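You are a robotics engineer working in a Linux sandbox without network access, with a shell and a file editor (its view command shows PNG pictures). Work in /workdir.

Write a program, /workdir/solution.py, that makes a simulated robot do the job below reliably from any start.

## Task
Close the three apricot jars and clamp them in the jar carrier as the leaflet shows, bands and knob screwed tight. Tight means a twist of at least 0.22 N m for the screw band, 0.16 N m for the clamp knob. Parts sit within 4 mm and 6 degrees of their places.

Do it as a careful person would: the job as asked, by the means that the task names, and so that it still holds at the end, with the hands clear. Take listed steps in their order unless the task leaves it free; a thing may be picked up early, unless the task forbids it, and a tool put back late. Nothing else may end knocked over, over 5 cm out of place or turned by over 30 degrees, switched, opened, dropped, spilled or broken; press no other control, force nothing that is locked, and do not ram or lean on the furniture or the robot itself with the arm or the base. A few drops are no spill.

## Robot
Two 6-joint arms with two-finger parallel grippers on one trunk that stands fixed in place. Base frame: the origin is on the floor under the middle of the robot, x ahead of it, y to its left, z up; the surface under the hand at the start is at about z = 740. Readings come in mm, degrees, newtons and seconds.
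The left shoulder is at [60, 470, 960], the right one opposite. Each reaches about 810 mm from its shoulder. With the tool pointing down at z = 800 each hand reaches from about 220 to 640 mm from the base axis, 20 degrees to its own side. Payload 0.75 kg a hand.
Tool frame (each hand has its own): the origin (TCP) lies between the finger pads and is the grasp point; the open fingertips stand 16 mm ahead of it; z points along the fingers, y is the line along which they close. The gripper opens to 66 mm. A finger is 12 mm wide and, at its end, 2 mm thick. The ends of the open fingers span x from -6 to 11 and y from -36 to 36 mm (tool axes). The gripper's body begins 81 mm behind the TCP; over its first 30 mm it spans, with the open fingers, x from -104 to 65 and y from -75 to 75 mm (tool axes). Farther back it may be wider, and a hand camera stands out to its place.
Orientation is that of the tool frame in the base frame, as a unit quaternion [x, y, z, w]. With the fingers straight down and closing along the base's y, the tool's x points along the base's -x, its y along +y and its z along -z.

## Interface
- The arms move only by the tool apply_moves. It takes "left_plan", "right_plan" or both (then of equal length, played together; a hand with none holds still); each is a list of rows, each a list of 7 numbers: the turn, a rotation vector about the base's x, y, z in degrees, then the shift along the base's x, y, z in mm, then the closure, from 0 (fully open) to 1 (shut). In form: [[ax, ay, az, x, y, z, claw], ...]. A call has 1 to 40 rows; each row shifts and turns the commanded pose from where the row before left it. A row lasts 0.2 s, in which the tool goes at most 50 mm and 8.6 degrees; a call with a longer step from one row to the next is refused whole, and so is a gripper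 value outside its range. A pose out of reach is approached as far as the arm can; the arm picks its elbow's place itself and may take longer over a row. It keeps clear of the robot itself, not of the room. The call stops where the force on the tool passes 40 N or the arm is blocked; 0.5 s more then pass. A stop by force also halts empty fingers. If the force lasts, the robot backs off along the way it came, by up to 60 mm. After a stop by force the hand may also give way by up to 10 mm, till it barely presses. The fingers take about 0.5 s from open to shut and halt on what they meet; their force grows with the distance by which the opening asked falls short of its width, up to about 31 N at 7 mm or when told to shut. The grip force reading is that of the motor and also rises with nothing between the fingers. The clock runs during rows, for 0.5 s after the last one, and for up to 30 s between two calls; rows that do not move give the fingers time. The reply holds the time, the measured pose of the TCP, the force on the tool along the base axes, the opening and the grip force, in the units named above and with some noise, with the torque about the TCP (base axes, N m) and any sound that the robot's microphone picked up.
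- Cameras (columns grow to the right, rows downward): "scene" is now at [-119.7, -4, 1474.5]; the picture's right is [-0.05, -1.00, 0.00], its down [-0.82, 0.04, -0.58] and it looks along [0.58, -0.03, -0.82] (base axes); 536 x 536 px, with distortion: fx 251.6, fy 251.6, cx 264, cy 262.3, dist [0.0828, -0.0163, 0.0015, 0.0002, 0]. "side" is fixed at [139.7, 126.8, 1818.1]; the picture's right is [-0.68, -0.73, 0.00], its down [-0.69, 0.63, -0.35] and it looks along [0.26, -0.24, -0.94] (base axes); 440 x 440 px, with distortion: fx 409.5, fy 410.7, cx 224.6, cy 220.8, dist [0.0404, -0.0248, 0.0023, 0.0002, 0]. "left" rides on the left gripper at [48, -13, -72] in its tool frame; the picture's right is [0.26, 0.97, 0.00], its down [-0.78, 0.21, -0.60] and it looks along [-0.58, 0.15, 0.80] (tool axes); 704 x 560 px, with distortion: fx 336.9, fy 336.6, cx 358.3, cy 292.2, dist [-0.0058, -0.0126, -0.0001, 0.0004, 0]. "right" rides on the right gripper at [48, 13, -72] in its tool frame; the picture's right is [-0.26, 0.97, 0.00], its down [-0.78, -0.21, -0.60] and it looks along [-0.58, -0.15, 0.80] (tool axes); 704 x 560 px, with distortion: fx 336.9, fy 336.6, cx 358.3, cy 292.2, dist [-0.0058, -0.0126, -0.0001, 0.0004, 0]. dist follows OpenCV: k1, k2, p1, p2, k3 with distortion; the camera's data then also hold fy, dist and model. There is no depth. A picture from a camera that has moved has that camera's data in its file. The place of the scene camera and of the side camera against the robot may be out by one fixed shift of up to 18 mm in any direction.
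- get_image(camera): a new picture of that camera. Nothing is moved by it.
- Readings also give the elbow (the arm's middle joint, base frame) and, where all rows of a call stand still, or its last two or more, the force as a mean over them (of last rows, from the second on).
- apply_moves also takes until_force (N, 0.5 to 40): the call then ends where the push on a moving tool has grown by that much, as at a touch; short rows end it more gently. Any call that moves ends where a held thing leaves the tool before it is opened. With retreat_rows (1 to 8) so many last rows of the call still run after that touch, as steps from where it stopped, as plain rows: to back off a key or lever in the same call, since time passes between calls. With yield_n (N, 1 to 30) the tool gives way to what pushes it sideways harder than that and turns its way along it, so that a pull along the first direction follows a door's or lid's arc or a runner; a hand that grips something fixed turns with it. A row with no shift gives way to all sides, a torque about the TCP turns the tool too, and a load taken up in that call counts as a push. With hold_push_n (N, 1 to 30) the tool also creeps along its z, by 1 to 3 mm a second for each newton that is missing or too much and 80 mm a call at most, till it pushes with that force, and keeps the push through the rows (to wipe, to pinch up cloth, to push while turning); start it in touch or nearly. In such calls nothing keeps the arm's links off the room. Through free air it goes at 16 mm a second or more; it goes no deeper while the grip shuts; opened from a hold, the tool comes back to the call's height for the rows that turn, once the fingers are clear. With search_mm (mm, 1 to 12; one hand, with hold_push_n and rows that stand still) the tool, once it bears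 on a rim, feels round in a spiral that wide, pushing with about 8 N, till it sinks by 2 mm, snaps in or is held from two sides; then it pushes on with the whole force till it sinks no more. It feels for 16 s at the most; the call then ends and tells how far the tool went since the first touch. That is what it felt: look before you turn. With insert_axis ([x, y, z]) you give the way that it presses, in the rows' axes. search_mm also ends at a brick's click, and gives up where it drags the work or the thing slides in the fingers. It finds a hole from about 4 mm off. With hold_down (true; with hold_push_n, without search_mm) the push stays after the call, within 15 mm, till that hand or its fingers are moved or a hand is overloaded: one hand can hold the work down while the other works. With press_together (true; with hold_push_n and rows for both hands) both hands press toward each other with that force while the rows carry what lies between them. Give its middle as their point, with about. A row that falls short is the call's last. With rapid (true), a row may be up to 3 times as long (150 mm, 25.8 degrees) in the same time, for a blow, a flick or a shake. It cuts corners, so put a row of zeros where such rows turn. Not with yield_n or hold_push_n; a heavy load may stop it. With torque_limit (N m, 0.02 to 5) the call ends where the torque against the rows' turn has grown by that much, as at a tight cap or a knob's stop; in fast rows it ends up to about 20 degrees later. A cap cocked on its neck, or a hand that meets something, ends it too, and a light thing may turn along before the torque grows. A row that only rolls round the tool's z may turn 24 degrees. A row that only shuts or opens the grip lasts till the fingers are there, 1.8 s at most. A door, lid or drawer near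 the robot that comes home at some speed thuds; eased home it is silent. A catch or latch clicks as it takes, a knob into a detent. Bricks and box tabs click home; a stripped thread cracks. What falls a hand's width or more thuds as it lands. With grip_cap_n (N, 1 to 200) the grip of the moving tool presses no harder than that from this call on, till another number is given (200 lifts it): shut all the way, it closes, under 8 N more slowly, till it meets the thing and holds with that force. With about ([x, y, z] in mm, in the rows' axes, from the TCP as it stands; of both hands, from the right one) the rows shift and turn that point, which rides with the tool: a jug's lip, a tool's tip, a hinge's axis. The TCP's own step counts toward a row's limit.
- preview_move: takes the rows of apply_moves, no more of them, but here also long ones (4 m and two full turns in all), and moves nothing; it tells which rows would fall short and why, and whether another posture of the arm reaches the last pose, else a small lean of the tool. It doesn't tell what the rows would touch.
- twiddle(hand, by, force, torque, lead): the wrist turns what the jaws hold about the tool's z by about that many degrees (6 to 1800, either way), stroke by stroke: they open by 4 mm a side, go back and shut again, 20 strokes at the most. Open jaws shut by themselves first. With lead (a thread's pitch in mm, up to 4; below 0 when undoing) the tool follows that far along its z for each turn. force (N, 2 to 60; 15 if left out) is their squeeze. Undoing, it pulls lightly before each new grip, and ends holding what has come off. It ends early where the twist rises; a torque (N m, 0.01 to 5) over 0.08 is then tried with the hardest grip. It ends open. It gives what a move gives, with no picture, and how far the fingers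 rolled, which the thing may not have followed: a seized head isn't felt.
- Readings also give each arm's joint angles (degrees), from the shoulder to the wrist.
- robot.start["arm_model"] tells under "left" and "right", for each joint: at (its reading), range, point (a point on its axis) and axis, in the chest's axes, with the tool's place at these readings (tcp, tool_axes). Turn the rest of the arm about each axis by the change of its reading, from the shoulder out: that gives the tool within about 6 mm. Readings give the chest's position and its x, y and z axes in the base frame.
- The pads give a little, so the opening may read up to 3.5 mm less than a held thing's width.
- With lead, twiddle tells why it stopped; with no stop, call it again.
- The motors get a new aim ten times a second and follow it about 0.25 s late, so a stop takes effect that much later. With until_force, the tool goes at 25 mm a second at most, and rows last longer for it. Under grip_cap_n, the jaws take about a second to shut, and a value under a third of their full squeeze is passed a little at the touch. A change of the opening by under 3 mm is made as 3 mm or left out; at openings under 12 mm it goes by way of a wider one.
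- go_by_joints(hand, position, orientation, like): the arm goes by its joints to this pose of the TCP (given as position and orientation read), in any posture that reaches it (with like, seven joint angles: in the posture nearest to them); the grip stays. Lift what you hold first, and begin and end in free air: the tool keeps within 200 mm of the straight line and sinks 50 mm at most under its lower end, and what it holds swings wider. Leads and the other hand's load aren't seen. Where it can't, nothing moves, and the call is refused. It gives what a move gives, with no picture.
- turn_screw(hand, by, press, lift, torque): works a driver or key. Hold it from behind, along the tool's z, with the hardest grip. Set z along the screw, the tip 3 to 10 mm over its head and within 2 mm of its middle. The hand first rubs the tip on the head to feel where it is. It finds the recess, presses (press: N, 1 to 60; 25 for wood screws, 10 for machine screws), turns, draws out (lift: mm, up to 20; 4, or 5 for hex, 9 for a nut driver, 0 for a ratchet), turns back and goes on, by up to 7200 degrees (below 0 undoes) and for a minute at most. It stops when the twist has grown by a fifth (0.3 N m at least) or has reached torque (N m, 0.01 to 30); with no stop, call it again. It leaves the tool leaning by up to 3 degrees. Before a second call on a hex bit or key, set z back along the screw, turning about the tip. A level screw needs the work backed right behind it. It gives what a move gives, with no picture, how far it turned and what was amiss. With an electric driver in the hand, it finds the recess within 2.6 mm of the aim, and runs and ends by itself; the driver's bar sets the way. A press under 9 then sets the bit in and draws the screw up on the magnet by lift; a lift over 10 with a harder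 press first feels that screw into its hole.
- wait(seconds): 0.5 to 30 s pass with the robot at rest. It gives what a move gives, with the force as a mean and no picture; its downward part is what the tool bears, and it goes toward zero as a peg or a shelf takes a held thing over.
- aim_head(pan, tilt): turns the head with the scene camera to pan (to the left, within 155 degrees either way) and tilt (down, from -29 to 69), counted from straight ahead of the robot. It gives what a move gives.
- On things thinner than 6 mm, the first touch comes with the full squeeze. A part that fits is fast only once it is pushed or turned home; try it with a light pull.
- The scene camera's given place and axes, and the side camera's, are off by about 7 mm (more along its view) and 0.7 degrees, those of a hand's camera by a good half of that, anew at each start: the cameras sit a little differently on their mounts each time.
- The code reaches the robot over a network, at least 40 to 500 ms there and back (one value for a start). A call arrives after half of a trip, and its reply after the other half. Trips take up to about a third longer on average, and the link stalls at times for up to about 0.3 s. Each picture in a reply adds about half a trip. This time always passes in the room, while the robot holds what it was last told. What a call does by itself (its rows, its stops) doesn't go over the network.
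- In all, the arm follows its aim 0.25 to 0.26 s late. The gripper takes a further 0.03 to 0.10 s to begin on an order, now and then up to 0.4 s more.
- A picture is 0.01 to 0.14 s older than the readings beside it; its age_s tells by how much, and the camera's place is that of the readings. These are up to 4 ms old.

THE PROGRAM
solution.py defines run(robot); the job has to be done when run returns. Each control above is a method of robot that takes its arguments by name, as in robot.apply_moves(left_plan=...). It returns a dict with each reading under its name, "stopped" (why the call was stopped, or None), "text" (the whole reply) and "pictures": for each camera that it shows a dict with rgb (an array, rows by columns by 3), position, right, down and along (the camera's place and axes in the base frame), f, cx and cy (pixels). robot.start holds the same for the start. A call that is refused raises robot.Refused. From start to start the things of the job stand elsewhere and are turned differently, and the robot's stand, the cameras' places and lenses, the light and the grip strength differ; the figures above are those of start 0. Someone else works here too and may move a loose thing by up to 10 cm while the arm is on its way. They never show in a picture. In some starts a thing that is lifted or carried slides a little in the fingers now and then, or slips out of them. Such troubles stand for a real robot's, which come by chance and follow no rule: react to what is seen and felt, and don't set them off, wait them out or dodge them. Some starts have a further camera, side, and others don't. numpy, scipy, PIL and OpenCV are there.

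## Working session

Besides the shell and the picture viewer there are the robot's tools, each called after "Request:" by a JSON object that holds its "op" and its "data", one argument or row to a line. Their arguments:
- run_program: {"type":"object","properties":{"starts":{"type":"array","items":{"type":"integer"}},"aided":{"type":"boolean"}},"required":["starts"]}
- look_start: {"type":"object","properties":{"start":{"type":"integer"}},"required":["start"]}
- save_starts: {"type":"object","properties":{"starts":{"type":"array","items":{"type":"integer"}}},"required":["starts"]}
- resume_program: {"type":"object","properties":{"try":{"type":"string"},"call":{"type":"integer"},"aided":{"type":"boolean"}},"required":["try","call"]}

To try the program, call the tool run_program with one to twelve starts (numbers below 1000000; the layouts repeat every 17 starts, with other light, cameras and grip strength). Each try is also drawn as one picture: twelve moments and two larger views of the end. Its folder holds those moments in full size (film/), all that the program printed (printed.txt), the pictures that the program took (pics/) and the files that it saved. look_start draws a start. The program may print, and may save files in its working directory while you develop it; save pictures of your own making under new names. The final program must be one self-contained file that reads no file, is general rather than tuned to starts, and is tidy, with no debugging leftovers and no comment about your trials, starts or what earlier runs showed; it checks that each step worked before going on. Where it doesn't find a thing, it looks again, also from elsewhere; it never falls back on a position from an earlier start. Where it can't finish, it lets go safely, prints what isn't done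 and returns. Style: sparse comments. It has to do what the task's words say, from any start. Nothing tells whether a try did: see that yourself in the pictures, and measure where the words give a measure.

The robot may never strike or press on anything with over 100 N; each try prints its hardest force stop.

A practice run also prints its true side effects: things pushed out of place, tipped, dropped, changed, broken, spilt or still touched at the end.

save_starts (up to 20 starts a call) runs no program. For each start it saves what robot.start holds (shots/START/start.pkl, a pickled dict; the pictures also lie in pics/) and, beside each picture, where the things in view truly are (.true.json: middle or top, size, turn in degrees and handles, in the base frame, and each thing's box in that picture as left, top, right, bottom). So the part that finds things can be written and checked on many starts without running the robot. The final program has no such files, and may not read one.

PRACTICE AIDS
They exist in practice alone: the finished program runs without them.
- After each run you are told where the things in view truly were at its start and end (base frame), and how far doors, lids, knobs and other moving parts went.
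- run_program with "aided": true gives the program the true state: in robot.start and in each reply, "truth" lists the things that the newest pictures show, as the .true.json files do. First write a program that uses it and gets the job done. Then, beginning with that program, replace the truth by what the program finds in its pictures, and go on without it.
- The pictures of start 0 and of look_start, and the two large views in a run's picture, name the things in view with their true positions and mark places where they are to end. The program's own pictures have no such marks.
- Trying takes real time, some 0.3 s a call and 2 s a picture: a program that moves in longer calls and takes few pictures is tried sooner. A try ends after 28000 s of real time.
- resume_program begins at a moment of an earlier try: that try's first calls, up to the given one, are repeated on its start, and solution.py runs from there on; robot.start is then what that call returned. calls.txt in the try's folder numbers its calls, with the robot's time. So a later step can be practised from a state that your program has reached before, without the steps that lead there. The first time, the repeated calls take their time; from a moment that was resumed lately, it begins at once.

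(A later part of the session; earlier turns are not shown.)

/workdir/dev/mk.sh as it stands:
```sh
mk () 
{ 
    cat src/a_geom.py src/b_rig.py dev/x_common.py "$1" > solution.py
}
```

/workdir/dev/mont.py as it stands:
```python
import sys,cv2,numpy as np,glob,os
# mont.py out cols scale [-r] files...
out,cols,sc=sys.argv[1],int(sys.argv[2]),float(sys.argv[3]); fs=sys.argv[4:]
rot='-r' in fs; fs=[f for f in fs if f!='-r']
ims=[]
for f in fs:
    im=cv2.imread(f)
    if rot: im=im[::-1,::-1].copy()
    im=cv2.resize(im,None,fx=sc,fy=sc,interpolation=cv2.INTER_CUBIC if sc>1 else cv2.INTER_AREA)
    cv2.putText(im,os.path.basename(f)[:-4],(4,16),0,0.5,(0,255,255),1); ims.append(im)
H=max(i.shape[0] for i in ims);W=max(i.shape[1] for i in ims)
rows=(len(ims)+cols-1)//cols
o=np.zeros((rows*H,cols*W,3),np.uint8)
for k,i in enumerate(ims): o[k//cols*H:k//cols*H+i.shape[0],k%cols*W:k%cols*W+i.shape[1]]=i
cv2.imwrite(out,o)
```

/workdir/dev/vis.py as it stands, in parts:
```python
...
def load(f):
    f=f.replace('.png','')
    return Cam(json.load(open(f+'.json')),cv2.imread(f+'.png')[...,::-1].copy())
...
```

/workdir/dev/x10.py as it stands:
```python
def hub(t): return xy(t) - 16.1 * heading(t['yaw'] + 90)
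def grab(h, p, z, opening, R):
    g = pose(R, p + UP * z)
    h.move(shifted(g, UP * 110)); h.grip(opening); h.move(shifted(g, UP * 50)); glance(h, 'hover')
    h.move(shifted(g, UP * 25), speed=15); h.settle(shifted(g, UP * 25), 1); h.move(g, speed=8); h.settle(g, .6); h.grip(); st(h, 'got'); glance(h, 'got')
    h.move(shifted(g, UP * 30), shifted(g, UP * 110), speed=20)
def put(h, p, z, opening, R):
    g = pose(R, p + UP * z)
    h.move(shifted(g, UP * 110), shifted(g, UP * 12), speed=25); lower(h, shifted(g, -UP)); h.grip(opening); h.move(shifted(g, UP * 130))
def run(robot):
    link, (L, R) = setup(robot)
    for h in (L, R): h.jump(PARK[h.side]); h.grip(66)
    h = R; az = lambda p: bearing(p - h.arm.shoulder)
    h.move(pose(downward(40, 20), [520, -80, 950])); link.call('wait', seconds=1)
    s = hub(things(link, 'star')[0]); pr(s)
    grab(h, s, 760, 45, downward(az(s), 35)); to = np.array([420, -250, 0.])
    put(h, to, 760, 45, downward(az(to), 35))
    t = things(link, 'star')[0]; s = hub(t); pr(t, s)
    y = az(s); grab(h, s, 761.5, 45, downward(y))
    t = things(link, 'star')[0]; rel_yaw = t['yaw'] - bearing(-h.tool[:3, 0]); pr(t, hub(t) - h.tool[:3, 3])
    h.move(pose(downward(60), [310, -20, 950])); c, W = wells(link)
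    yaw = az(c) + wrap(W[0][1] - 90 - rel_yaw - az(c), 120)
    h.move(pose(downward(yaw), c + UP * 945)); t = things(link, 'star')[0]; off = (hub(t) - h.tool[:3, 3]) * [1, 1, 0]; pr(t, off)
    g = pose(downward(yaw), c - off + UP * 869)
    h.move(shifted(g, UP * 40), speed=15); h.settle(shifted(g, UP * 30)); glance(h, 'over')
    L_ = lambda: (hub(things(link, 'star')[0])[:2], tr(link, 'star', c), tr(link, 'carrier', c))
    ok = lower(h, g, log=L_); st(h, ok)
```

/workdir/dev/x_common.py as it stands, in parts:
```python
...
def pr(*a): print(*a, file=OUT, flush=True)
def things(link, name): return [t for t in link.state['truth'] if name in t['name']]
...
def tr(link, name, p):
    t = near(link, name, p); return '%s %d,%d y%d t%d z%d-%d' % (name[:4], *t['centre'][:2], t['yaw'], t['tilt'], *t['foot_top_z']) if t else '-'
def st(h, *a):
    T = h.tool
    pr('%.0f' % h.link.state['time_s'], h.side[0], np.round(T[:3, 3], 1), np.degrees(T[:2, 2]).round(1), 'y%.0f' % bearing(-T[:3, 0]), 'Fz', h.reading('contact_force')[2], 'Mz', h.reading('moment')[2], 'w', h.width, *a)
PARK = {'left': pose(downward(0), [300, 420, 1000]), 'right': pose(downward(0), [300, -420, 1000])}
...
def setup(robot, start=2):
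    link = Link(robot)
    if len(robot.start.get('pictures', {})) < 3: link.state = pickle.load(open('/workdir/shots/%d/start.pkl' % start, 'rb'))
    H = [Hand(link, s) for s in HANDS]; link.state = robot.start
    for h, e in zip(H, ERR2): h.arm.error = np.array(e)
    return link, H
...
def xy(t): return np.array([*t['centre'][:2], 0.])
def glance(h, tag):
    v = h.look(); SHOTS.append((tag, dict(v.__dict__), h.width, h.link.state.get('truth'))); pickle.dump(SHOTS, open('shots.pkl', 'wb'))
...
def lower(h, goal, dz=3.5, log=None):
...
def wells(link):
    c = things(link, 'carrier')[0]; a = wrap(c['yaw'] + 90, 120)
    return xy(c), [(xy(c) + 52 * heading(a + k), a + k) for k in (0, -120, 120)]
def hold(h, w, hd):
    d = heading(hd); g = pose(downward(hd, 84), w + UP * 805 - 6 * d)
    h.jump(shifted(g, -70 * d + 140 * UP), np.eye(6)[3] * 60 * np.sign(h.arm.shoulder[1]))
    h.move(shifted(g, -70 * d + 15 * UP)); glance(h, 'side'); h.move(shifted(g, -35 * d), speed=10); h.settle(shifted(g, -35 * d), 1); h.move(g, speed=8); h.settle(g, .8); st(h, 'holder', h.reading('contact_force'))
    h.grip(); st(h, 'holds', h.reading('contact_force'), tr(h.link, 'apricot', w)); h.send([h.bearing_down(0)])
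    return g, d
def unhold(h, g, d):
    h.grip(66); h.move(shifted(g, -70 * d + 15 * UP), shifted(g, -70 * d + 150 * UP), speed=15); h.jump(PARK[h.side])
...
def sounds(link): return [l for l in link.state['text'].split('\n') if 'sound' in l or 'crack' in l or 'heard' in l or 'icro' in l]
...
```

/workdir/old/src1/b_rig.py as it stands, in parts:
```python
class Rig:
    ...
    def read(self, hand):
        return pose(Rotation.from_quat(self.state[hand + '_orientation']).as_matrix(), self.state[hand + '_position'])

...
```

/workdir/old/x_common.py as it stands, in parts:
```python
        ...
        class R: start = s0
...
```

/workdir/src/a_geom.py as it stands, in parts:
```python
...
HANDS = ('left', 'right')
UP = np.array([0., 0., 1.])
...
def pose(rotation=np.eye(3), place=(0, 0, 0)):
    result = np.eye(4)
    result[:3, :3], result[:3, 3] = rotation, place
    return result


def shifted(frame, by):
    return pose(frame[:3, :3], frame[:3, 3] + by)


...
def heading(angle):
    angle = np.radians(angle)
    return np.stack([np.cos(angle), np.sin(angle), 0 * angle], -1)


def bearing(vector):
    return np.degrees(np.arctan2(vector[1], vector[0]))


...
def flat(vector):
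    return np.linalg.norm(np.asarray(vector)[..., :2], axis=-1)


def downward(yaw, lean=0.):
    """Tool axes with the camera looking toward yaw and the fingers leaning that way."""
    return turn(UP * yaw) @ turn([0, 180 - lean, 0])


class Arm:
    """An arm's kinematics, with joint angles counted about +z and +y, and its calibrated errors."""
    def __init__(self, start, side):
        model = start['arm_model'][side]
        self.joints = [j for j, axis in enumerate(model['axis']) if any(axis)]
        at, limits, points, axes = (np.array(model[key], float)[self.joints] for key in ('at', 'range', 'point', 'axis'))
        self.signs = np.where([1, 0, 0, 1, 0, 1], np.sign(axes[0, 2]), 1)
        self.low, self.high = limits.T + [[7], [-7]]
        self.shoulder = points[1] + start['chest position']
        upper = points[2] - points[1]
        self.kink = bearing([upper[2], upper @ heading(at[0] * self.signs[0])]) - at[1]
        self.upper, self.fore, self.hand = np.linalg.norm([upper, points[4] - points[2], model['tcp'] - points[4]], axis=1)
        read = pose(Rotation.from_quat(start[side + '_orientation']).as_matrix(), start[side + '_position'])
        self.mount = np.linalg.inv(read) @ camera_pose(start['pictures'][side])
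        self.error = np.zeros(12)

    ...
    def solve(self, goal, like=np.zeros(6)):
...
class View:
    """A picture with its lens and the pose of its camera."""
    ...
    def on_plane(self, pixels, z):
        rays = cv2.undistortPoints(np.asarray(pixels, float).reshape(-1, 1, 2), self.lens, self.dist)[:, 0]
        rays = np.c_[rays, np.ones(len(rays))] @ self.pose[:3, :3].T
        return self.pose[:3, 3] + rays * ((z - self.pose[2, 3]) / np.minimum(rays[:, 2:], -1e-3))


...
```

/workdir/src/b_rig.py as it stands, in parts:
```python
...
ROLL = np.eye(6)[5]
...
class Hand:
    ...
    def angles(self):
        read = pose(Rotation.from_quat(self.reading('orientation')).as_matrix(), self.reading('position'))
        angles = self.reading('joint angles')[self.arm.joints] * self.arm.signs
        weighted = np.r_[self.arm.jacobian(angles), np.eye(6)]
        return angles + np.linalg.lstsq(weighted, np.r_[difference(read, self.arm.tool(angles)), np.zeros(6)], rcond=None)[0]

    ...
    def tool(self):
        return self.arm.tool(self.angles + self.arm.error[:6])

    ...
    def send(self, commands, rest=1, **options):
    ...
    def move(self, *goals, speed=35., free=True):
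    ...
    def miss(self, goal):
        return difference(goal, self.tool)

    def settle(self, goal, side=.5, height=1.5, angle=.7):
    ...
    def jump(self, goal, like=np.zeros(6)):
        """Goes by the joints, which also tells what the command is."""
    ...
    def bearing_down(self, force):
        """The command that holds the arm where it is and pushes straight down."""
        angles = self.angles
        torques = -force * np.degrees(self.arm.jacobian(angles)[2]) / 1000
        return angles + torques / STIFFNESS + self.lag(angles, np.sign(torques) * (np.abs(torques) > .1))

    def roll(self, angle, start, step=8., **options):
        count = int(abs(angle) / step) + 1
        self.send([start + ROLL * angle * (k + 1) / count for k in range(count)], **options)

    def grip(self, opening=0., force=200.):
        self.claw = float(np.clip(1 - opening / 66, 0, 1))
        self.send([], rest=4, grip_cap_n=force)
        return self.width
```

Request:
{"op": "resume_program", "data": {
  "try": "022_start2",
  "call": 756,
  "aided": true
}}

```text
start 2: the program crashed; ended at 1168 s after 6 calls; force stops 0; side effects: none; picture: runs/024_start2/film.png
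truly, at the start (base frame, mm): jar carrier middle [322.0, -8.0, 806.0], turned -107.0 degrees; apricot jar middle [558.0, 253.0, 785.0], turned -51.0 degrees; sealing lid middle [456.0, -439.0, 746.0], turned 53.0 degrees; apricot jar middle [416.0, 312.0, 785.0], turned -140.0 degrees; sealing lid middle [655.0, -175.0, 746.0], turned -157.0 degrees; apricot jar middle [520.0, 368.0, 785.0], turned -161.0 degrees; sealing lid middle [302.0, -317.0, 746.0], turned -44.0 degrees; clamp star middle [592.0, 21.0, 748.0], turned 115.0 degrees; screw band middle [539.0, -178.0, 750.0], turned 121.0 degrees; screw band middle [724.0, -322.0, 750.0], turned 127.0 degrees; screw band middle [457.0, -276.0, 750.0], turned -89.0 degrees; clamp knob middle [661.0, -418.0, 754.0], turned -81.0 degrees
truly, at the end (base frame, mm): jar carrier middle [303.0, 3.0, 806.0], turned -89.0 degrees; apricot jar middle [275.0, 47.0, 793.0], turned -88.0 degrees; sealing lid middle [277.0, -43.0, 838.0], turned 110.0 degrees; apricot jar middle [354.0, 4.0, 793.0], turned -111.0 degrees; sealing lid middle [275.0, 48.0, 838.0], turned -65.0 degrees; apricot jar middle [277.0, -43.0, 793.0], turned 93.0 degrees; sealing lid middle [354.0, 4.0, 838.0], turned -72.0 degrees; clamp star middle [592.0, 21.0, 748.0], turned 115.0 degrees; screw band middle [354.0, 4.0, 838.0], turned -88.0 degrees; screw band middle [275.0, 47.0, 838.0], turned 37.0 degrees; screw band middle [277.0, -43.0, 838.0], turned 123.0 degrees; clamp knob middle [661.0, -418.0, 754.0], turned -81.0 degrees; leaflet middle [850.0, 113.0, 873.0], turned -91.0 degrees
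Traceback (most recent call last):
  File "solution.py", line 502, in run
    grab(h, s, 760, 45, downward(az(s), 35)); to = np.array([420, -250, 0.])
    ~~~~^^^^^^^^^^^^^^^^^^^^^^^^^^^^^^^^^^^^
  File "solution.py", line 490, in grab
    h.move(shifted(g, UP * 110)); h.grip(opening); h.move(shifted(g, UP * 50)); glance(h, 'hover')
    ~~~~~~^^^^^^^^^^^^^^^^^^^^^^
  File "solution.py", line 321, in move
    raise Trouble(f'the {self.side} arm does not reach {goal[:3, 3].round()}')
<run_path>.Trouble: the right arm does not reach [607.  28. 870.]
```

```bash
cd /workdir; cat runs/024_start2/out.txt | cut -c1-220; tail -1 runs/024_start2/calls.txt; python3 dev/mont.py tmp/m.png 3 .7 -r $(ls runs/024_start2/pics/*right.png | tail -5)
```

```text
[606.59  27.8    0.  ]
762 1168.3 s waitls: cannot access 'runs/024_start2/pics/*right.png': No such file or directory
Traceback (most recent call last):
  File "/workdir/dev/mont.py", line 11, in <module>
    H=max(i.shape[0] for i in ims);W=max(i.shape[1] for i in ims)
ValueError: max() iterable argument is empty
```

View /workdir/tmp/m.png

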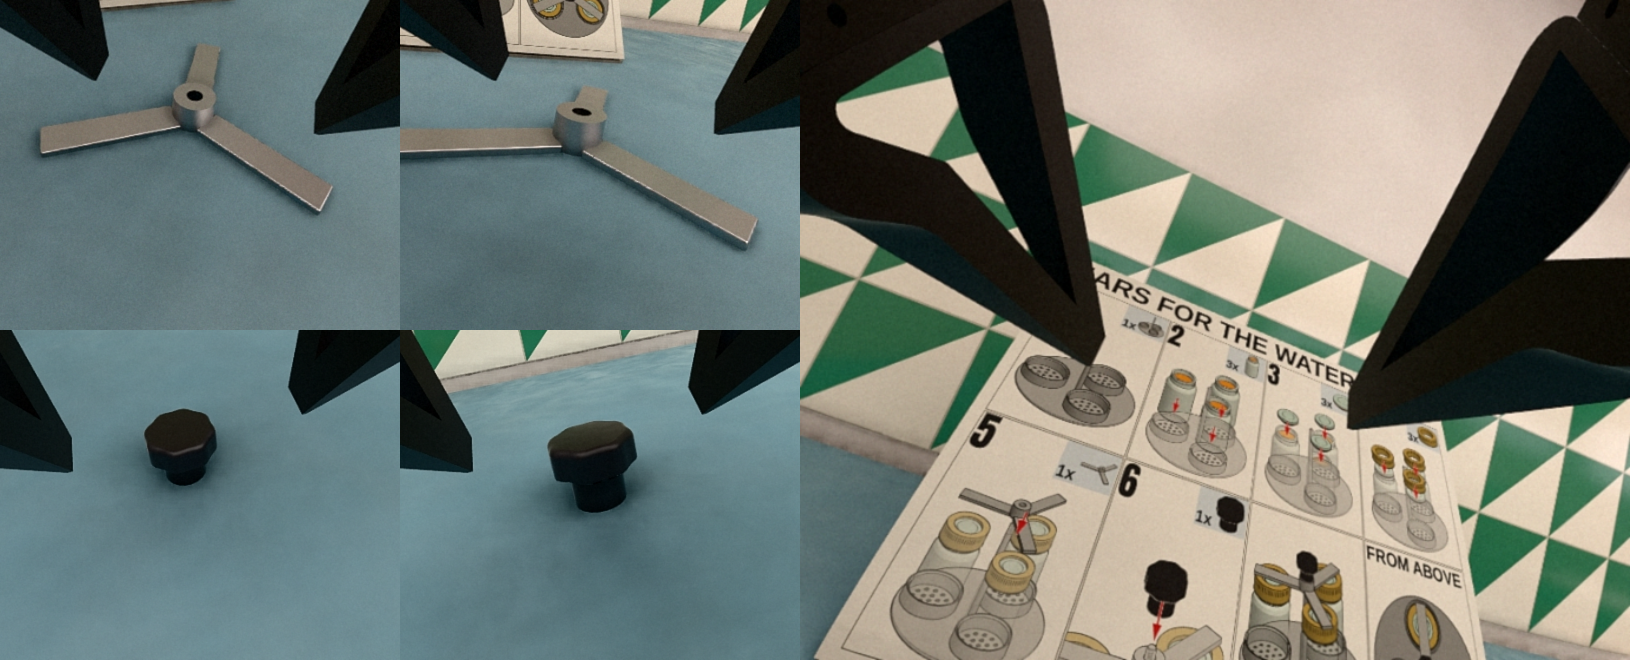

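```bash
cd /workdir; cat > tmp/q.py <<'EOF'
import pickle
exec(open('src/a_geom.py').read())
np.set_printoptions(precision=1, suppress=True, linewidth=200)
S=pickle.load(open('runs/023_start2/shots.pkl','rb'))
def V(d): v=View.__new__(View); v.__dict__.update(d); return v
def px(x,y): return [703-(x+150),559-(y+230)]
v=V(S[0][1]); print('hole',v.on_plane([px(194.5,96)],756), 'tips',v.on_plane([px(40,127),px(40,151),px(332,186),px(320,209),px(197,44),px(220,45)],743))
print('hub l/r',v.on_plane([px(172,96),px(216,96)],756))
v=V(S[1][1]); print('hole',v.on_plane([px(182,112),px(173,112),px(191,112),px(155,112),px(207,112)],756))
EOF
python3 tmp/q.py; sed -i 's/h = R; az/h = L; az/; s/pose(downward(40, 20), \[520, -80, 950\])/pose(downward(-40, 20), [520, 80, 950])/; s/to = np.array(\[420, -250, 0.\])/to = np.array([430, 270, 0.])/; s/pose(downward(60), \[310, -20, 950\])/pose(downward(-60), [310, 20, 950])/' dev/x10.py
```

```text
hole [[608.4  26.5 756. ]] tips [[625.9 105.8 743. ]
 [609.5 107.1 743. ]
 [540.1 -15.  743. ]
 [533.3  -0.5 743. ]
 [679.1 -11.9 743. ]
 [672.5 -29.1 743. ]]
hub l/r [[612.5  38.4 756. ]
 [604.4  14.9 756. ]]
hole [[609.1  25.5 756. ]
 [609.5  30.1 756. ]
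 [608.8  20.7 756. ]
 [610.1  38.9 756. ]
 [608.1  12.  756. ]]
```

```bash
cd /workdir; . dev/mk.sh; mk dev/x10.py
```

```text
(no output)
```

Request:
{"op": "resume_program", "data": {
  "try": "022_start2",
  "call": 756,
  "aided": true
}}

```text
start 2: the program crashed; ended at 1172 s after 8 calls; force stops 0; side effects: none; picture: runs/025_start2/film.png
truly, at the start (base frame, mm): jar carrier middle [322.0, -8.0, 806.0], turned -107.0 degrees; apricot jar middle [558.0, 253.0, 785.0], turned -51.0 degrees; sealing lid middle [456.0, -439.0, 746.0], turned 53.0 degrees; apricot jar middle [416.0, 312.0, 785.0], turned -140.0 degrees; sealing lid middle [655.0, -175.0, 746.0], turned -157.0 degrees; apricot jar middle [520.0, 368.0, 785.0], turned -161.0 degrees; sealing lid middle [302.0, -317.0, 746.0], turned -44.0 degrees; clamp star middle [592.0, 21.0, 748.0], turned 115.0 degrees; screw band middle [539.0, -178.0, 750.0], turned 121.0 degrees; screw band middle [724.0, -322.0, 750.0], turned 127.0 degrees; screw band middle [457.0, -276.0, 750.0], turned -89.0 degrees; clamp knob middle [661.0, -418.0, 754.0], turned -81.0 degrees
truly, at the end (base frame, mm): jar carrier middle [303.0, 3.0, 806.0], turned -89.0 degrees; apricot jar middle [275.0, 47.0, 793.0], turned -88.0 degrees; sealing lid middle [277.0, -43.0, 838.0], turned 110.0 degrees; apricot jar middle [354.0, 4.0, 793.0], turned -111.0 degrees; sealing lid middle [275.0, 48.0, 838.0], turned -65.0 degrees; apricot jar middle [277.0, -43.0, 793.0], turned 93.0 degrees; sealing lid middle [354.0, 4.0, 838.0], turned -72.0 degrees; clamp star middle [592.0, 21.0, 748.0], turned 115.0 degrees; screw band middle [354.0, 4.0, 838.0], turned -88.0 degrees; screw band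 middle [275.0, 47.0, 838.0], turned 37.0 degrees; screw band middle [277.0, -43.0, 838.0], turned 123.0 degrees; clamp knob middle [661.0, -418.0, 754.0], turned -81.0 degrees; leaflet middle [850.0, 113.0, 873.0], turned -91.0 degrees
Traceback (most recent call last):
  File "solution.py", line 502, in run
    grab(h, s, 760, 45, downward(az(s), 35)); to = np.array([430, 270, 0.])
    ~~~~^^^^^^^^^^^^^^^^^^^^^^^^^^^^^^^^^^^^
  File "solution.py", line 490, in grab
    h.move(shifted(g, UP * 110)); h.grip(opening); h.move(shifted(g, UP * 50)); glance(h, 'hover')
                                                   ~~~~~~^^^^^^^^^^^^^^^^^^^^^
  File "solution.py", line 321, in move
    raise Trouble(f'the {self.side} arm does not reach {goal[:3, 3].round()}')
<run_path>.Trouble: the left arm does not reach [607.  28. 810.]
```

```bash
cd /workdir; cat runs/025_start2/out.txt | cut -c1-220; tail -1 runs/025_start2/calls.txt; python3 dev/mont.py tmp/m.png 3 .7 -r $(ls runs/025_start2/pics/*left.png | tail -5)
```

```text
[606.59  27.8    0.  ]
764 1171.7 s apply_movesls: cannot access 'runs/025_start2/pics/*left.png': No such file or directory
Traceback (most recent call last):
  File "/workdir/dev/mont.py", line 11, in <module>
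    H=max(i.shape[0] for i in ims);W=max(i.shape[1] for i in ims)
ValueError: max() iterable argument is empty
```

View /workdir/tmp/m.png

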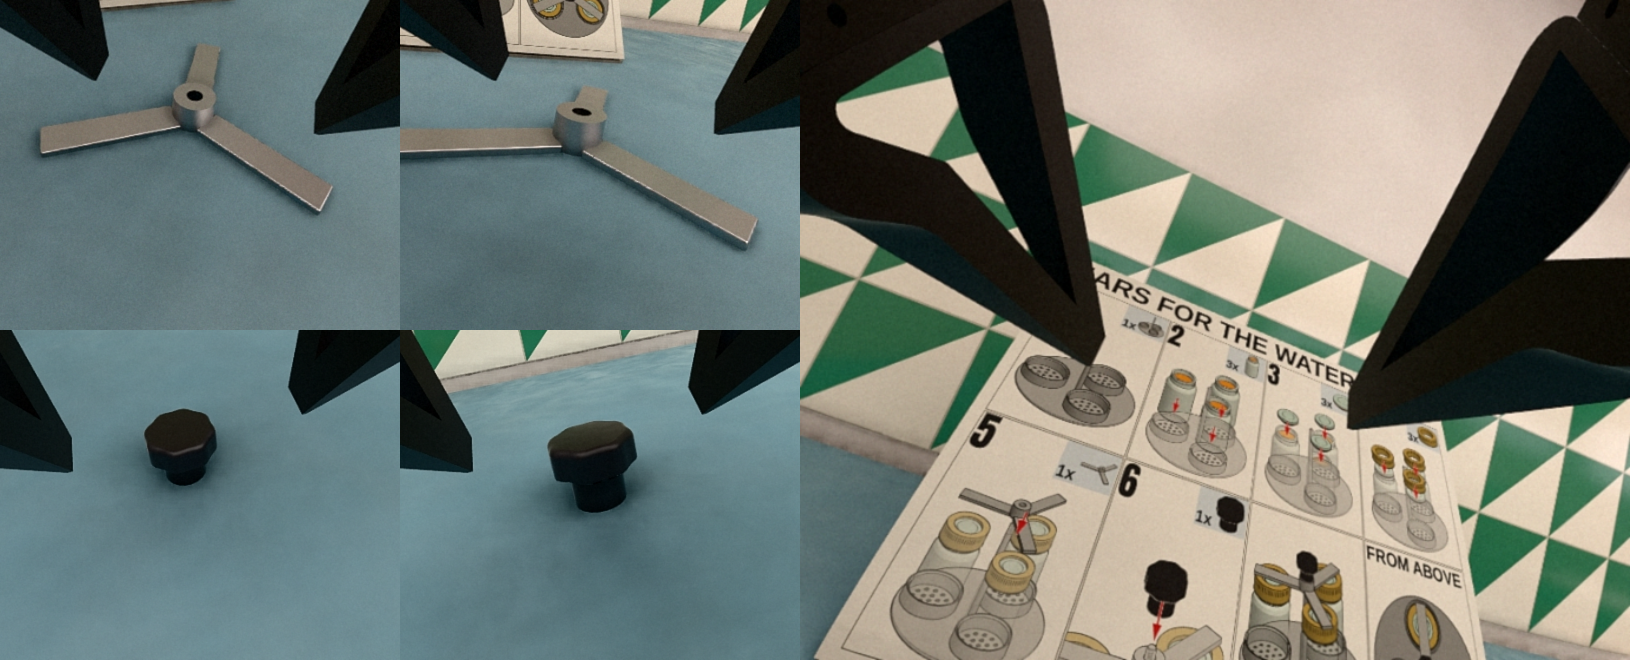

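```bash
cd /workdir; ls shots | tr '\n' ' '; ls shots/2 shots/2/pics; cat > tmp/q.py <<'EOF'
import pickle,json,glob
exec(open('src/a_geom.py').read())
np.set_printoptions(precision=1, suppress=True, linewidth=200)
for n in range(17):
    s=pickle.load(open(f'shots/{n}/start.pkl','rb')); sh=[Arm(s,x).shoulder for x in HANDS]
    T={}
    for f in glob.glob(f'shots/{n}/pics/*.true.json'):
        j=json.load(open(f)); j=j if isinstance(j,list) else j['things']
        for t in j: T[(t['name'],tuple(t['centre']))]=t
    o={}
    for t in T.values():
        p=np.array(t['centre'])
        if 'star' in t['name']: p=p-16.1*heading(t['yaw']+90)
        d=[flat(p-x) for x in sh]
        o.setdefault(t['name'].split()[-1],[]).append('%s%d'%('LR'[int(np.argmin(d))],min(d)))
    print(n,sh[0].round(),' | '.join(k+' '+' '.join(o[k]) for k in sorted(o) if k!='leaflet'))
EOF
python3 tmp/q.py; cat > dev/x11.py <<'EOF'
def run(robot):
    link, (L, R) = setup(robot)
    L.jump(PARK['left']); L.arm.high[1] = 75
    for r in (660, 690, 705, 720, 735):
        g = pose(downward(0, 45), [60 + r, 470, 775]); 
        try: L.move(shifted(g, UP * 60), g); pr(r, L.arm.solve(g), L.command, L.angles, L.miss(g), link.state['text'][:150].replace('\n', ' '))
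        except Trouble as e: pr(r, e)
        L.move(pose(downward(0, 45), [660, 470, 900]))
EOF
. dev/mk.sh; mk dev/x11.py
```

```text
0 1 10 11 12 13 14 15 16 2 3 4 5 6 7 8 9 shots/2:
pics
start.pkl

shots/2/pics:
000_left.json
000_left.png
000_left.true.json
000_right.json
000_right.png
000_right.true.json
000_scene.json
000_scene.png
000_scene.true.json
000_side.json
000_side.png
000_side.true.json
0 [ 60. 470. 960.] band R431 R304 R499 | carrier R570 | jar R545 L550 L334 | knob R412 | lid R711 R210 R696 | star L534
1 [ 60. 470. 960.] band L661 R640 R541 | carrier L504 | jar L593 L628 L281 | knob L686 | lid R393 R505 R403 | star L479
2 [ 60. 470. 960.] band R561 R680 R441 | carrier R531 | jar L543 L389 L471 | knob R603 | lid R397 R664 R286 | star L703
3 [ 60. 470. 960.] band R633 R574 R536 | carrier R639 | jar L422 L466 R491 | knob R558 | lid R366 R413 R541 | star L610
4 [ 60. 470. 960.] band R365 R540 R428 | carrier R621 | jar L489 L338 L374 | knob R494 | lid R542 R268 R582 | star L597
5 [ 60. 470. 960.] band R583 R451 R314 | carrier L628 | jar L277 L334 L413 | knob R685 | lid R557 L438 R472 | star L534
6 [ 60. 470. 960.] band R430 R531 R725 | carrier L672 | jar R544 L314 L440 | knob R563 | lid R495 R545 R448 | star L542
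7 [ 60. 470. 960.] band R498 R619 R476 | carrier L504 | jar R642 L461 L419 | knob R396 | lid R340 R492 R462 | star L667
8 [ 60. 470. 960.] band R559 R481 R562 | carrier L689 | jar L263 L506 L367 | knob R407 | lid R593 L522 R482 | star L609
9 [ 60. 470. 960.] band R579 R468 R566 | carrier R533 | jar L453 L471 L585 | knob R507 | lid R337 R648 R676 | star L706
10 [ 60. 470. 960.] band R501 R236 R625 | carrier R505 | jar L582 L488 L479 | knob R691 | lid R256 R553 R702 | star L630
11 [ 60. 470. 960.] band R484 R552 R642 | carrier R532 | jar L432 L424 R716 | knob R426 | lid R592 R413 R656 | star L615
12 [ 60. 470. 960.] band R623 R465 R542 | carrier R604 | jar L464 L372 L414 | knob R575 | lid R384 R546 R427 | star L583
13 [ 60. 470. 960.] band R309 R547 R513 | carrier L645 | jar L460 L259 L487 | knob R489 | lid L434 R705 R696 | star L603
14 [ 60. 470. 960.] band R649 R363 R669 | carrier R678 | jar R507 L535 L411 | knob R581 | lid R530 R527 R484 | star L511
15 [ 60. 470. 960.] band R626 R466 R332 | carrier L633 | jar L376 L352 L333 | knob R715 | lid R569 L520 R537 | star L516
16 [ 60. 470. 960.] band R327 R404 R654 | carrier L542 | jar L658 L454 L330 | knob L664 | lid R639 R602 R431 | star L513
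```

Request:
{"op": "resume_program", "data": {
  "try": "022_start2",
  "call": 756,
  "aided": true
}}

```text
start 2: the program ran to its end; ended at 1186 s after 11 calls; force stops 0; side effects: none; picture: runs/026_start2/film.png
truly, at the start (base frame, mm): jar carrier middle [322.0, -8.0, 806.0], turned -107.0 degrees; apricot jar middle [558.0, 253.0, 785.0], turned -51.0 degrees; sealing lid middle [456.0, -439.0, 746.0], turned 53.0 degrees; apricot jar middle [416.0, 312.0, 785.0], turned -140.0 degrees; sealing lid middle [655.0, -175.0, 746.0], turned -157.0 degrees; apricot jar middle [520.0, 368.0, 785.0], turned -161.0 degrees; sealing lid middle [302.0, -317.0, 746.0], turned -44.0 degrees; clamp star middle [592.0, 21.0, 748.0], turned 115.0 degrees; screw band middle [539.0, -178.0, 750.0], turned 121.0 degrees; screw band middle [724.0, -322.0, 750.0], turned 127.0 degrees; screw band middle [457.0, -276.0, 750.0], turned -89.0 degrees; clamp knob middle [661.0, -418.0, 754.0], turned -81.0 degrees
truly, at the end (base frame, mm): jar carrier middle [303.0, 3.0, 806.0], turned -89.0 degrees; apricot jar middle [275.0, 47.0, 793.0], turned -88.0 degrees; sealing lid middle [277.0, -43.0, 838.0], turned 110.0 degrees; apricot jar middle [354.0, 4.0, 793.0], turned -111.0 degrees; sealing lid middle [275.0, 48.0, 838.0], turned -65.0 degrees; apricot jar middle [277.0, -43.0, 793.0], turned 93.0 degrees; sealing lid middle [354.0, 4.0, 838.0], turned -72.0 degrees; clamp star middle [592.0, 21.0, 748.0], turned 115.0 degrees; screw band middle [354.0, 4.0, 838.0], turned -88.0 degrees; screw band middle [275.0, 47.0, 838.0], turned 37.0 degrees; screw band middle [277.0, -43.0, 838.0], turned 123.0 degrees; clamp knob middle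 [661.0, -418.0, 754.0], turned -81.0 degrees; leaflet middle [850.0, 113.0, 873.0], turned -91.0 degrees
```

```bash
cd /workdir; cat runs/026_start2/out.txt | cut -c1-420
```

```text
660 [ 0.01 53.16 72.76 -0.05  9.08  0.06] [-1.07 53.18 71.86  3.54  9.12  1.08] [-1.2  53.39 73.11  5.17  9.2  -0.73] [ 1.51 -0.79  0.98 -0.17 -0.17 -0.18] time_s: 1163.1 left_position: [717.0, 459.0, 769.8] left_orientation: [0.042, 0.925, 0.017, 0.377] left_contact_force: [-12.8, 1.2, 5.1] left_moment: 
690 [ 0.01 58.9  60.6  -0.03 15.5   0.03] [-1.19 58.82 59.8   3.86 15.47  0.67] [-1.15 59.61 60.25  3.57 15.96  1.06] [ 0.2  -0.52  2.69 -0.15 -0.29  0.11] time_s: 1167.2 left_position: [748.3, 459.5, 767.9] left_orientation: [0.042, 0.925, 0.019, 0.376] left_contact_force: [-13.9, 0.8, 4.8] left_moment: 
705 [ 0.01 62.38 53.32 -0.02 19.3   0.03] [-1.19 62.2  52.49  3.5  19.18  1.3 ] [-1.16 63.36 52.06  2.71 20.1   2.11] [-2.23  0.57  0.47 -0.11 -0.    0.49] time_s: 1172.0 left_position: [765.7, 458.9, 770.0] left_orientation: [0.044, 0.925, 0.019, 0.378] left_contact_force: [-9.8, 0.7, 4.4] left_moment: [
720 [ 0.01 66.6  44.56 -0.02 23.84  0.02] [-1.19 66.23 43.84  4.01 23.71  0.29] [-1.19 66.84 44.62  4.69 24.41 -0.39] [ 0.95 -1.69  0.19 -0.18 -0.34 -0.48] time_s: 1177.3 left_position: [777.6, 461.8, 770.4] left_orientation: [0.035, 0.926, 0.024, 0.376] left_contact_force: [-18.6, 1.9, 6.0] left_moment: 
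735 [ 0.01 72.41 32.59 -0.01 30.    0.02] [-1.19 72.02 31.95  3.43 29.77  1.15] [-1.18 70.19 34.63  3.37 30.91  1.37] [  1.66   0.14 -15.67  -0.17  -0.2    0.3 ] time_s: 1182.9 left_position: [791.9, 460.9, 786.1] left_orientation: [0.038, 0.925, 0.024, 0.377] left_contact_force: [-11.5, 0.3, 4.2] left_moment: 
```

```bash
cd /workdir; sed -i 's/self.low, self.high = limits.T + \[\[7\], \[-7\]\]/self.low, self.high = limits.T + np.outer([1, -1], [7, 1, 5, 7, 3, 7])/' src/a_geom.py; sed -i 's/downward(az(s), 35)/downward(az(s), 42)/; s/downward(az(to), 35)/downward(az(to), 42)/' dev/x10.py; . dev/mk.sh; mk dev/x10.py
```

```text
(no output)
```

Request:
{"op": "resume_program", "data": {
  "try": "022_start2",
  "call": 756,
  "aided": true
}}

```text
start 2: the program ran to its end; ended at 1239 s after 56 calls; force stops 0; side effects: jc star is still touched; picture: runs/027_start2/film.png
truly, at the start (base frame, mm): jar carrier middle [322.0, -8.0, 806.0], turned -107.0 degrees; apricot jar middle [558.0, 253.0, 785.0], turned -51.0 degrees; sealing lid middle [456.0, -439.0, 746.0], turned 53.0 degrees; apricot jar middle [416.0, 312.0, 785.0], turned -140.0 degrees; sealing lid middle [655.0, -175.0, 746.0], turned -157.0 degrees; apricot jar middle [520.0, 368.0, 785.0], turned -161.0 degrees; sealing lid middle [302.0, -317.0, 746.0], turned -44.0 degrees; clamp star middle [592.0, 21.0, 748.0], turned 115.0 degrees; screw band middle [539.0, -178.0, 750.0], turned 121.0 degrees; screw band middle [724.0, -322.0, 750.0], turned 127.0 degrees; screw band middle [457.0, -276.0, 750.0], turned -89.0 degrees; clamp knob middle [661.0, -418.0, 754.0], turned -81.0 degrees
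truly, at the end (base frame, mm): jar carrier middle [303.0, 3.0, 806.0], turned -89.0 degrees; apricot jar middle [275.0, 47.0, 793.0], turned -88.0 degrees; sealing lid middle [277.0, -43.0, 838.0], turned 110.0 degrees; apricot jar middle [354.0, 4.0, 793.0], turned -111.0 degrees; sealing lid middle [275.0, 48.0, 838.0], turned -66.0 degrees; apricot jar middle [277.0, -43.0, 793.0], turned 93.0 degrees; sealing lid middle [354.0, 4.0, 838.0], turned -72.0 degrees; clamp star middle [295.0, 17.0, 856.0], turned 27.0 degrees; screw band middle [354.0, 4.0, 838.0], turned -88.0 degrees; screw band middle [275.0, 47.0, 838.0], turned 37.0 degrees; screw band middle [277.0, -43.0, 838.0], turned 123.0 degrees; clamp knob middle [661.0, -418.0, 754.0], turned -81.0 degrees
```

```bash
cd /workdir; cat runs/027_start2/out.txt | cut -c1-220; tail -1 runs/027_start2/calls.txt; python3 dev/mont.py tmp/m.png 3 .7 -r $(ls runs/027_start2/pics/*left.png | tail -5)
```

```text
[606.59  27.8    0.  ]
1183 l [606.8  27.4 761.1] [ 29.7 -23.8] y-39 Fz 0.4 Mz 0.0 w 22.3 got
{'name': 'clamp star', 'centre': [415.0, 261.0, 748.0], 'size': [148.0, 128.0, 16.0], 'yaw': 121.0, 'tilt': 0, 'foot_top_z': [740.0, 756.0]} [428.8  269.29   0.  ]
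1214 l [428.9 269.  761.9] [0. 0.] y-29 Fz 0.2 Mz -0.05 w 22.3 got
{'name': 'clamp star', 'centre': [414.0, 261.0, 857.0], 'size': [148.0, 128.0, 16.0], 'yaw': 121.0, 'tilt': 0, 'foot_top_z': [848.0, 866.0]} [   0.18    1.48 -870.78]
{'name': 'clamp star', 'centre': [294.0, 19.0, 930.0], 'size': [148.0, 128.0, 16.0], 'yaw': 30.0, 'tilt': 0, 'foot_top_z': [921.0, 939.0]} [-1.79 -0.03 -0.  ]
1226 l [305.5   1.6 895.7] [ 0.2 -0.2] y-119 Fz -0.2 Mz -0.04 w 22.3 (array([303.31,   1.65]), 'star 296,16 y27 t2 z867-889', 'carr 303,3 y-89 t0 z740-872')
1227 l [304.8   2.2 892.7] [-0.   0.2] y-119 Fz 0.1 Mz 0.01 w 22.3 (array([302.31,   2.65]), 'star 295,17 y27 t2 z864-887', 'carr 303,3 y-89 t0 z740-872')
1228 l [304.8   2.7 891.3] [-0.1  0.3] y-119 Fz 0.8 Mz -0.02 w 22.3 (array([302.31,   2.65]), 'star 295,17 y27 t2 z862-885', 'carr 303,3 y-89 t0 z740-872')
1229 l [304.6   3.7 887.5] [0.  0.2] y-119 Fz -2.4 Mz 0.02 w 22.3 (array([302.31,   3.65]), 'star 295,18 y27 t2 z858-882', 'carr 303,3 y-89 t0 z740-872')
1230 l [305.1   3.1 885.6] [0.1 0.1] y-118 Fz 0.4 Mz 0.0 w 22.3 (array([302.56,   2.78]), 'star 295,17 y28 t2 z856-880', 'carr 303,3 y-89 t0 z740-872')
1232 l [304.1   2.7 883.3] [-0.2  0.2] y-119 Fz 1.6 Mz 0.01 w 22.3 (array([301.31,   2.65]), 'star 294,17 y27 t2 z854-877', 'carr 303,3 y-89 t0 z740-872')
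1233 l [304.6   3.2 879.8] [-0.2  0.5] y-119 Fz -0.5 Mz 0.0 w 22.3 (array([302.31,   2.65]), 'star 295,17 y27 t2 z850-874', 'carr 303,3 y-89 t0 z740-872')
1234 l [304.7   3.6 876.5] [0.  0.2] y-119 Fz -4.7 Mz 0.08 w 22.3 (array([302.31,   3.65]), 'star 295,18 y27 t2 z848-870', 'carr 303,3 y-89 t0 z740-872')
1235 l [305.1   3.5 874.5] [0.2 0.1] y-119 Fz 1.2 Mz -0.03 w 22.3 (array([302.31,   3.65]), 'star 295,18 y27 t1 z848-866', 'carr 303,3 y-89 t0 z740-872')
1236 l [305.1   2.8 873.6] [ 0.1 -0.1] y-118 Fz 5.2 Mz 0.03 w 22.3 (array([302.31,   2.65]), 'star 295,17 y27 t0 z848-864', 'carr 303,3 y-89 t0 z740-872')
1237 l [305.2   2.8 873.6] [ 0.1 -0.1] y-119 Fz 6.8 Mz 0.07 w 22.3 (array([302.31,   2.65]), 'star 295,17 y27 t0 z848-864', 'carr 303,3 y-89 t0 z740-872')
1238 l [305.2   2.7 873.6] [ 0.1 -0.2] y-119 Fz 7.6 Mz 0.1 w 22.3 (array([302.31,   2.65]), 'star 295,17 y27 t0 z848-864', 'carr 303,3 y-89 t0 z740-872')
1238 l [305.2   2.7 873.6] [ 0.1 -0.2] y-119 Fz 7.6 Mz 0.1 w 22.3 False
812 1238.5 s apply_moves
```

View /workdir/tmp/m.png

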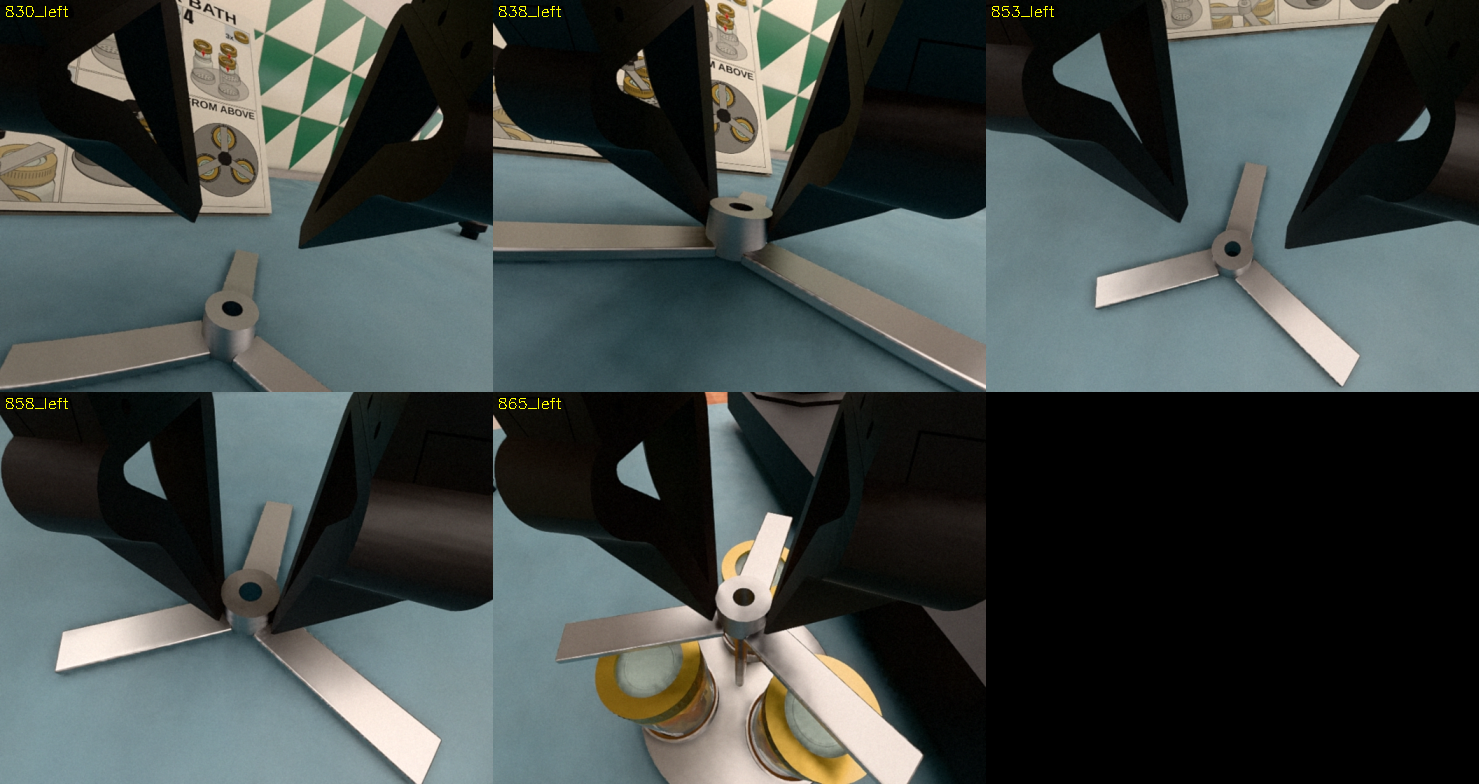

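```bash
cd /workdir; sed -n '1,10p' dev/x10.py > dev/x12.py; cat >> dev/x12.py <<'EOF'
    link, (L, R) = setup(robot)
    L.claw = 1; L.grip(40); L.move(shifted(L.tool, UP * 70), speed=12); glance(L, 'star done'); pr(things(link, 'star')); L.jump(PARK['left']); L.grip(66)
    R.jump(PARK['right']); h = R; az = lambda p: bearing(p - h.arm.shoulder)
    k = np.array([661, -418, 0.]); to = np.array([420, -300, 0.])
    grab(h, k, 766, 55, downward(az(k), 20)); put(h, to, 766, 55, downward(az(to), 20))
    k = xy(things(link, 'knob')[0]); grab(h, k, 766, 55, downward(az(k)))
    h.move(pose(downward(60), [310, -20, 960])); c, W = wells(link); c = hub(things(link, 'star')[0])
    gh, d = hold(L, W[2][0], -85)
    yaw = az(c) + 90
    h.move(pose(downward(yaw), c + UP * 950)); t = things(link, 'knob')[0]; off = (xy(t) - h.tool[:3, 3]) * [1, 1, 0]; pr(t, off, h.tool[2, 3])
    g = pose(downward(yaw), c - off + UP * 890)
    h.move(shifted(g, UP * 25), speed=15); h.settle(shifted(g, UP * 14)); glance(h, 'over')
    info = lambda: ' '.join(tr(link, n, c) for n in ('knob', 'star', 'carrier'))
    ok = lower(h, g, log=info); st(h, ok)
    G = h.tool
    for k in range(10):
        c0 = h.bearing_down(3); done = lag = 0; lags = []
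        while done < 176 and lag < 1.8:
            s = 8 if lag < 1.1 else 1.5
            h.roll(s, c0 + ROLL * done, rest=2); done += s
            lag = h.command[5] - h.angles[5]; lags.append('%.1f' % lag)
        st(h, done, ' '.join(lags[-8:]), info(), sounds(link))
        h.send([h.bearing_down(0)]); h.grip(48)
        if lag >= 1.8: break
        h.roll(-done, h.bearing_down(0)); h.settle(G); h.grip()
    h.move(shifted(h.tool, UP * 60)); glance(h, 'end'); h.move(PARK['right']); unhold(L, gh, d)
EOF
. dev/mk.sh; mk dev/x12.py
```

```text
(no output)
```

Request:
{"op": "resume_program", "data": {
  "try": "027_start2",
  "call": 812,
  "aided": true
}}

```text
start 2: the program crashed; ended at 1242 s after 2 calls; force stops 1, the hardest at 47 N; side effects: jc star is still touched; picture: runs/028_start2/film.png
truly, at the start (base frame, mm): jar carrier middle [322.0, -8.0, 806.0], turned -107.0 degrees; apricot jar middle [558.0, 253.0, 785.0], turned -51.0 degrees; sealing lid middle [456.0, -439.0, 746.0], turned 53.0 degrees; apricot jar middle [416.0, 312.0, 785.0], turned -140.0 degrees; sealing lid middle [655.0, -175.0, 746.0], turned -157.0 degrees; apricot jar middle [520.0, 368.0, 785.0], turned -161.0 degrees; sealing lid middle [302.0, -317.0, 746.0], turned -44.0 degrees; clamp star middle [592.0, 21.0, 748.0], turned 115.0 degrees; screw band middle [539.0, -178.0, 750.0], turned 121.0 degrees; screw band middle [724.0, -322.0, 750.0], turned 127.0 degrees; screw band middle [457.0, -276.0, 750.0], turned -89.0 degrees; clamp knob middle [661.0, -418.0, 754.0], turned -81.0 degrees
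truly, at the end (base frame, mm): jar carrier middle [303.0, 3.0, 806.0], turned -89.0 degrees; apricot jar middle [276.0, 47.0, 793.0], turned -88.0 degrees; sealing lid middle [277.0, -43.0, 838.0], turned 110.0 degrees; apricot jar middle [354.0, 3.0, 793.0], turned -111.0 degrees; sealing lid middle [276.0, 47.0, 838.0], turned -66.0 degrees; apricot jar middle [277.0, -44.0, 793.0], turned 93.0 degrees; sealing lid middle [354.0, 3.0, 838.0], turned -72.0 degrees; clamp star middle [295.0, 16.0, 856.0], turned 31.0 degrees; screw band middle [354.0, 3.0, 838.0], turned -88.0 degrees; screw band middle [276.0, 47.0, 838.0], turned 37.0 degrees; screw band middle [277.0, -44.0, 838.0], turned 123.0 degrees; clamp knob middle [661.0, -418.0, 754.0], turned -81.0 degrees
Traceback (most recent call last):
  File "solution.py", line 498, in run
    L.claw = 1; L.grip(40); L.move(shifted(L.tool, UP * 70), speed=12); glance(L, 'star done'); pr(things(link, 'star')); L.jump(PARK['left']); L.grip(66)
                            ~~~~~~^^^^^^^^^^^^^^^^^^^^^^^^^^^^^^^^^^^^
  File "solution.py", line 326, in move
    self.send(commands)
    ~~~~~~~~~^^^^^^^^^^
  File "solution.py", line 301, in send
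    raise Trouble(f'the {self.side} arm was stopped: {stopped}')
<run_path>.Trouble: the left arm was stopped: stopped in row 5 (left hand): the force on the tool passed its limit at 47 N (the readings are from after the stop); the commanded pose is now the measured one
```

```bash
cd /workdir; cat runs/028_start2/out.txt | cut -c1-220; tail -1 runs/028_start2/calls.txt
```

```text
814 1241.9 s apply_moves
```

```bash
cd /workdir; sed -i 's/for h, e in zip(H, ERR2): h.arm.error = np.array(e)/for h, e in zip(H, ERR2): h.arm.error = np.array(e); h.command = h.angles/' dev/x_common.py; . dev/mk.sh; mk dev/x12.py
```

```text
(no output)
```

Request:
{"op": "resume_program", "data": {
  "try": "027_start2",
  "call": 812,
  "aided": true
}}

```text
start 2: the program crashed; ended at 1794 s after 346 calls; force stops 0; side effects: jc jar0 is still touched; picture: runs/029_start2/film.png
truly, at the start (base frame, mm): jar carrier middle [322.0, -8.0, 806.0], turned -107.0 degrees; apricot jar middle [558.0, 253.0, 785.0], turned -51.0 degrees; sealing lid middle [456.0, -439.0, 746.0], turned 53.0 degrees; apricot jar middle [416.0, 312.0, 785.0], turned -140.0 degrees; sealing lid middle [655.0, -175.0, 746.0], turned -157.0 degrees; apricot jar middle [520.0, 368.0, 785.0], turned -161.0 degrees; sealing lid middle [302.0, -317.0, 746.0], turned -44.0 degrees; clamp star middle [592.0, 21.0, 748.0], turned 115.0 degrees; screw band middle [539.0, -178.0, 750.0], turned 121.0 degrees; screw band middle [724.0, -322.0, 750.0], turned 127.0 degrees; screw band middle [457.0, -276.0, 750.0], turned -89.0 degrees; clamp knob middle [661.0, -418.0, 754.0], turned -81.0 degrees
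truly, at the end (base frame, mm): jar carrier middle [297.0, -2.0, 806.0], turned -94.0 degrees; apricot jar middle [274.0, 45.0, 794.0], turned -89.0 degrees; sealing lid middle [268.0, -44.0, 838.0], turned 106.0 degrees; apricot jar middle [349.0, -5.0, 793.0], turned -116.0 degrees; sealing lid middle [274.0, 45.0, 839.0], turned -66.0 degrees; apricot jar middle [268.0, -45.0, 793.0], turned 89.0 degrees; sealing lid middle [349.0, -4.0, 838.0], turned -76.0 degrees; clamp star middle [290.0, 13.0, 857.0], turned 27.0 degrees; screw band middle [349.0, -5.0, 838.0], turned -92.0 degrees; screw band middle [274.0, 44.0, 839.0], turned 37.0 degrees; screw band middle [268.0, -45.0, 838.0], turned 120.0 degrees; clamp knob middle [297.0, -2.0, 879.0], turned 108.0 degrees
Traceback (most recent call last):
  File "solution.py", line 522, in run
    h.move(shifted(h.tool, UP * 60)); glance(h, 'end'); h.move(PARK['right']); unhold(L, gh, d)
    ~~~~~~^^^^^^^^^^^^^^^^^^^^^^^^^^
  File "solution.py", line 326, in move
    self.send(commands)
    ~~~~~~~~~^^^^^^^^^^
  File "solution.py", line 301, in send
    raise Trouble(f'the {self.side} arm was stopped: {stopped}')
<run_path>.Trouble: the right arm was stopped: stopped in row 3 (right hand): the held thing left the tool; the commanded pose is now the measured one
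```

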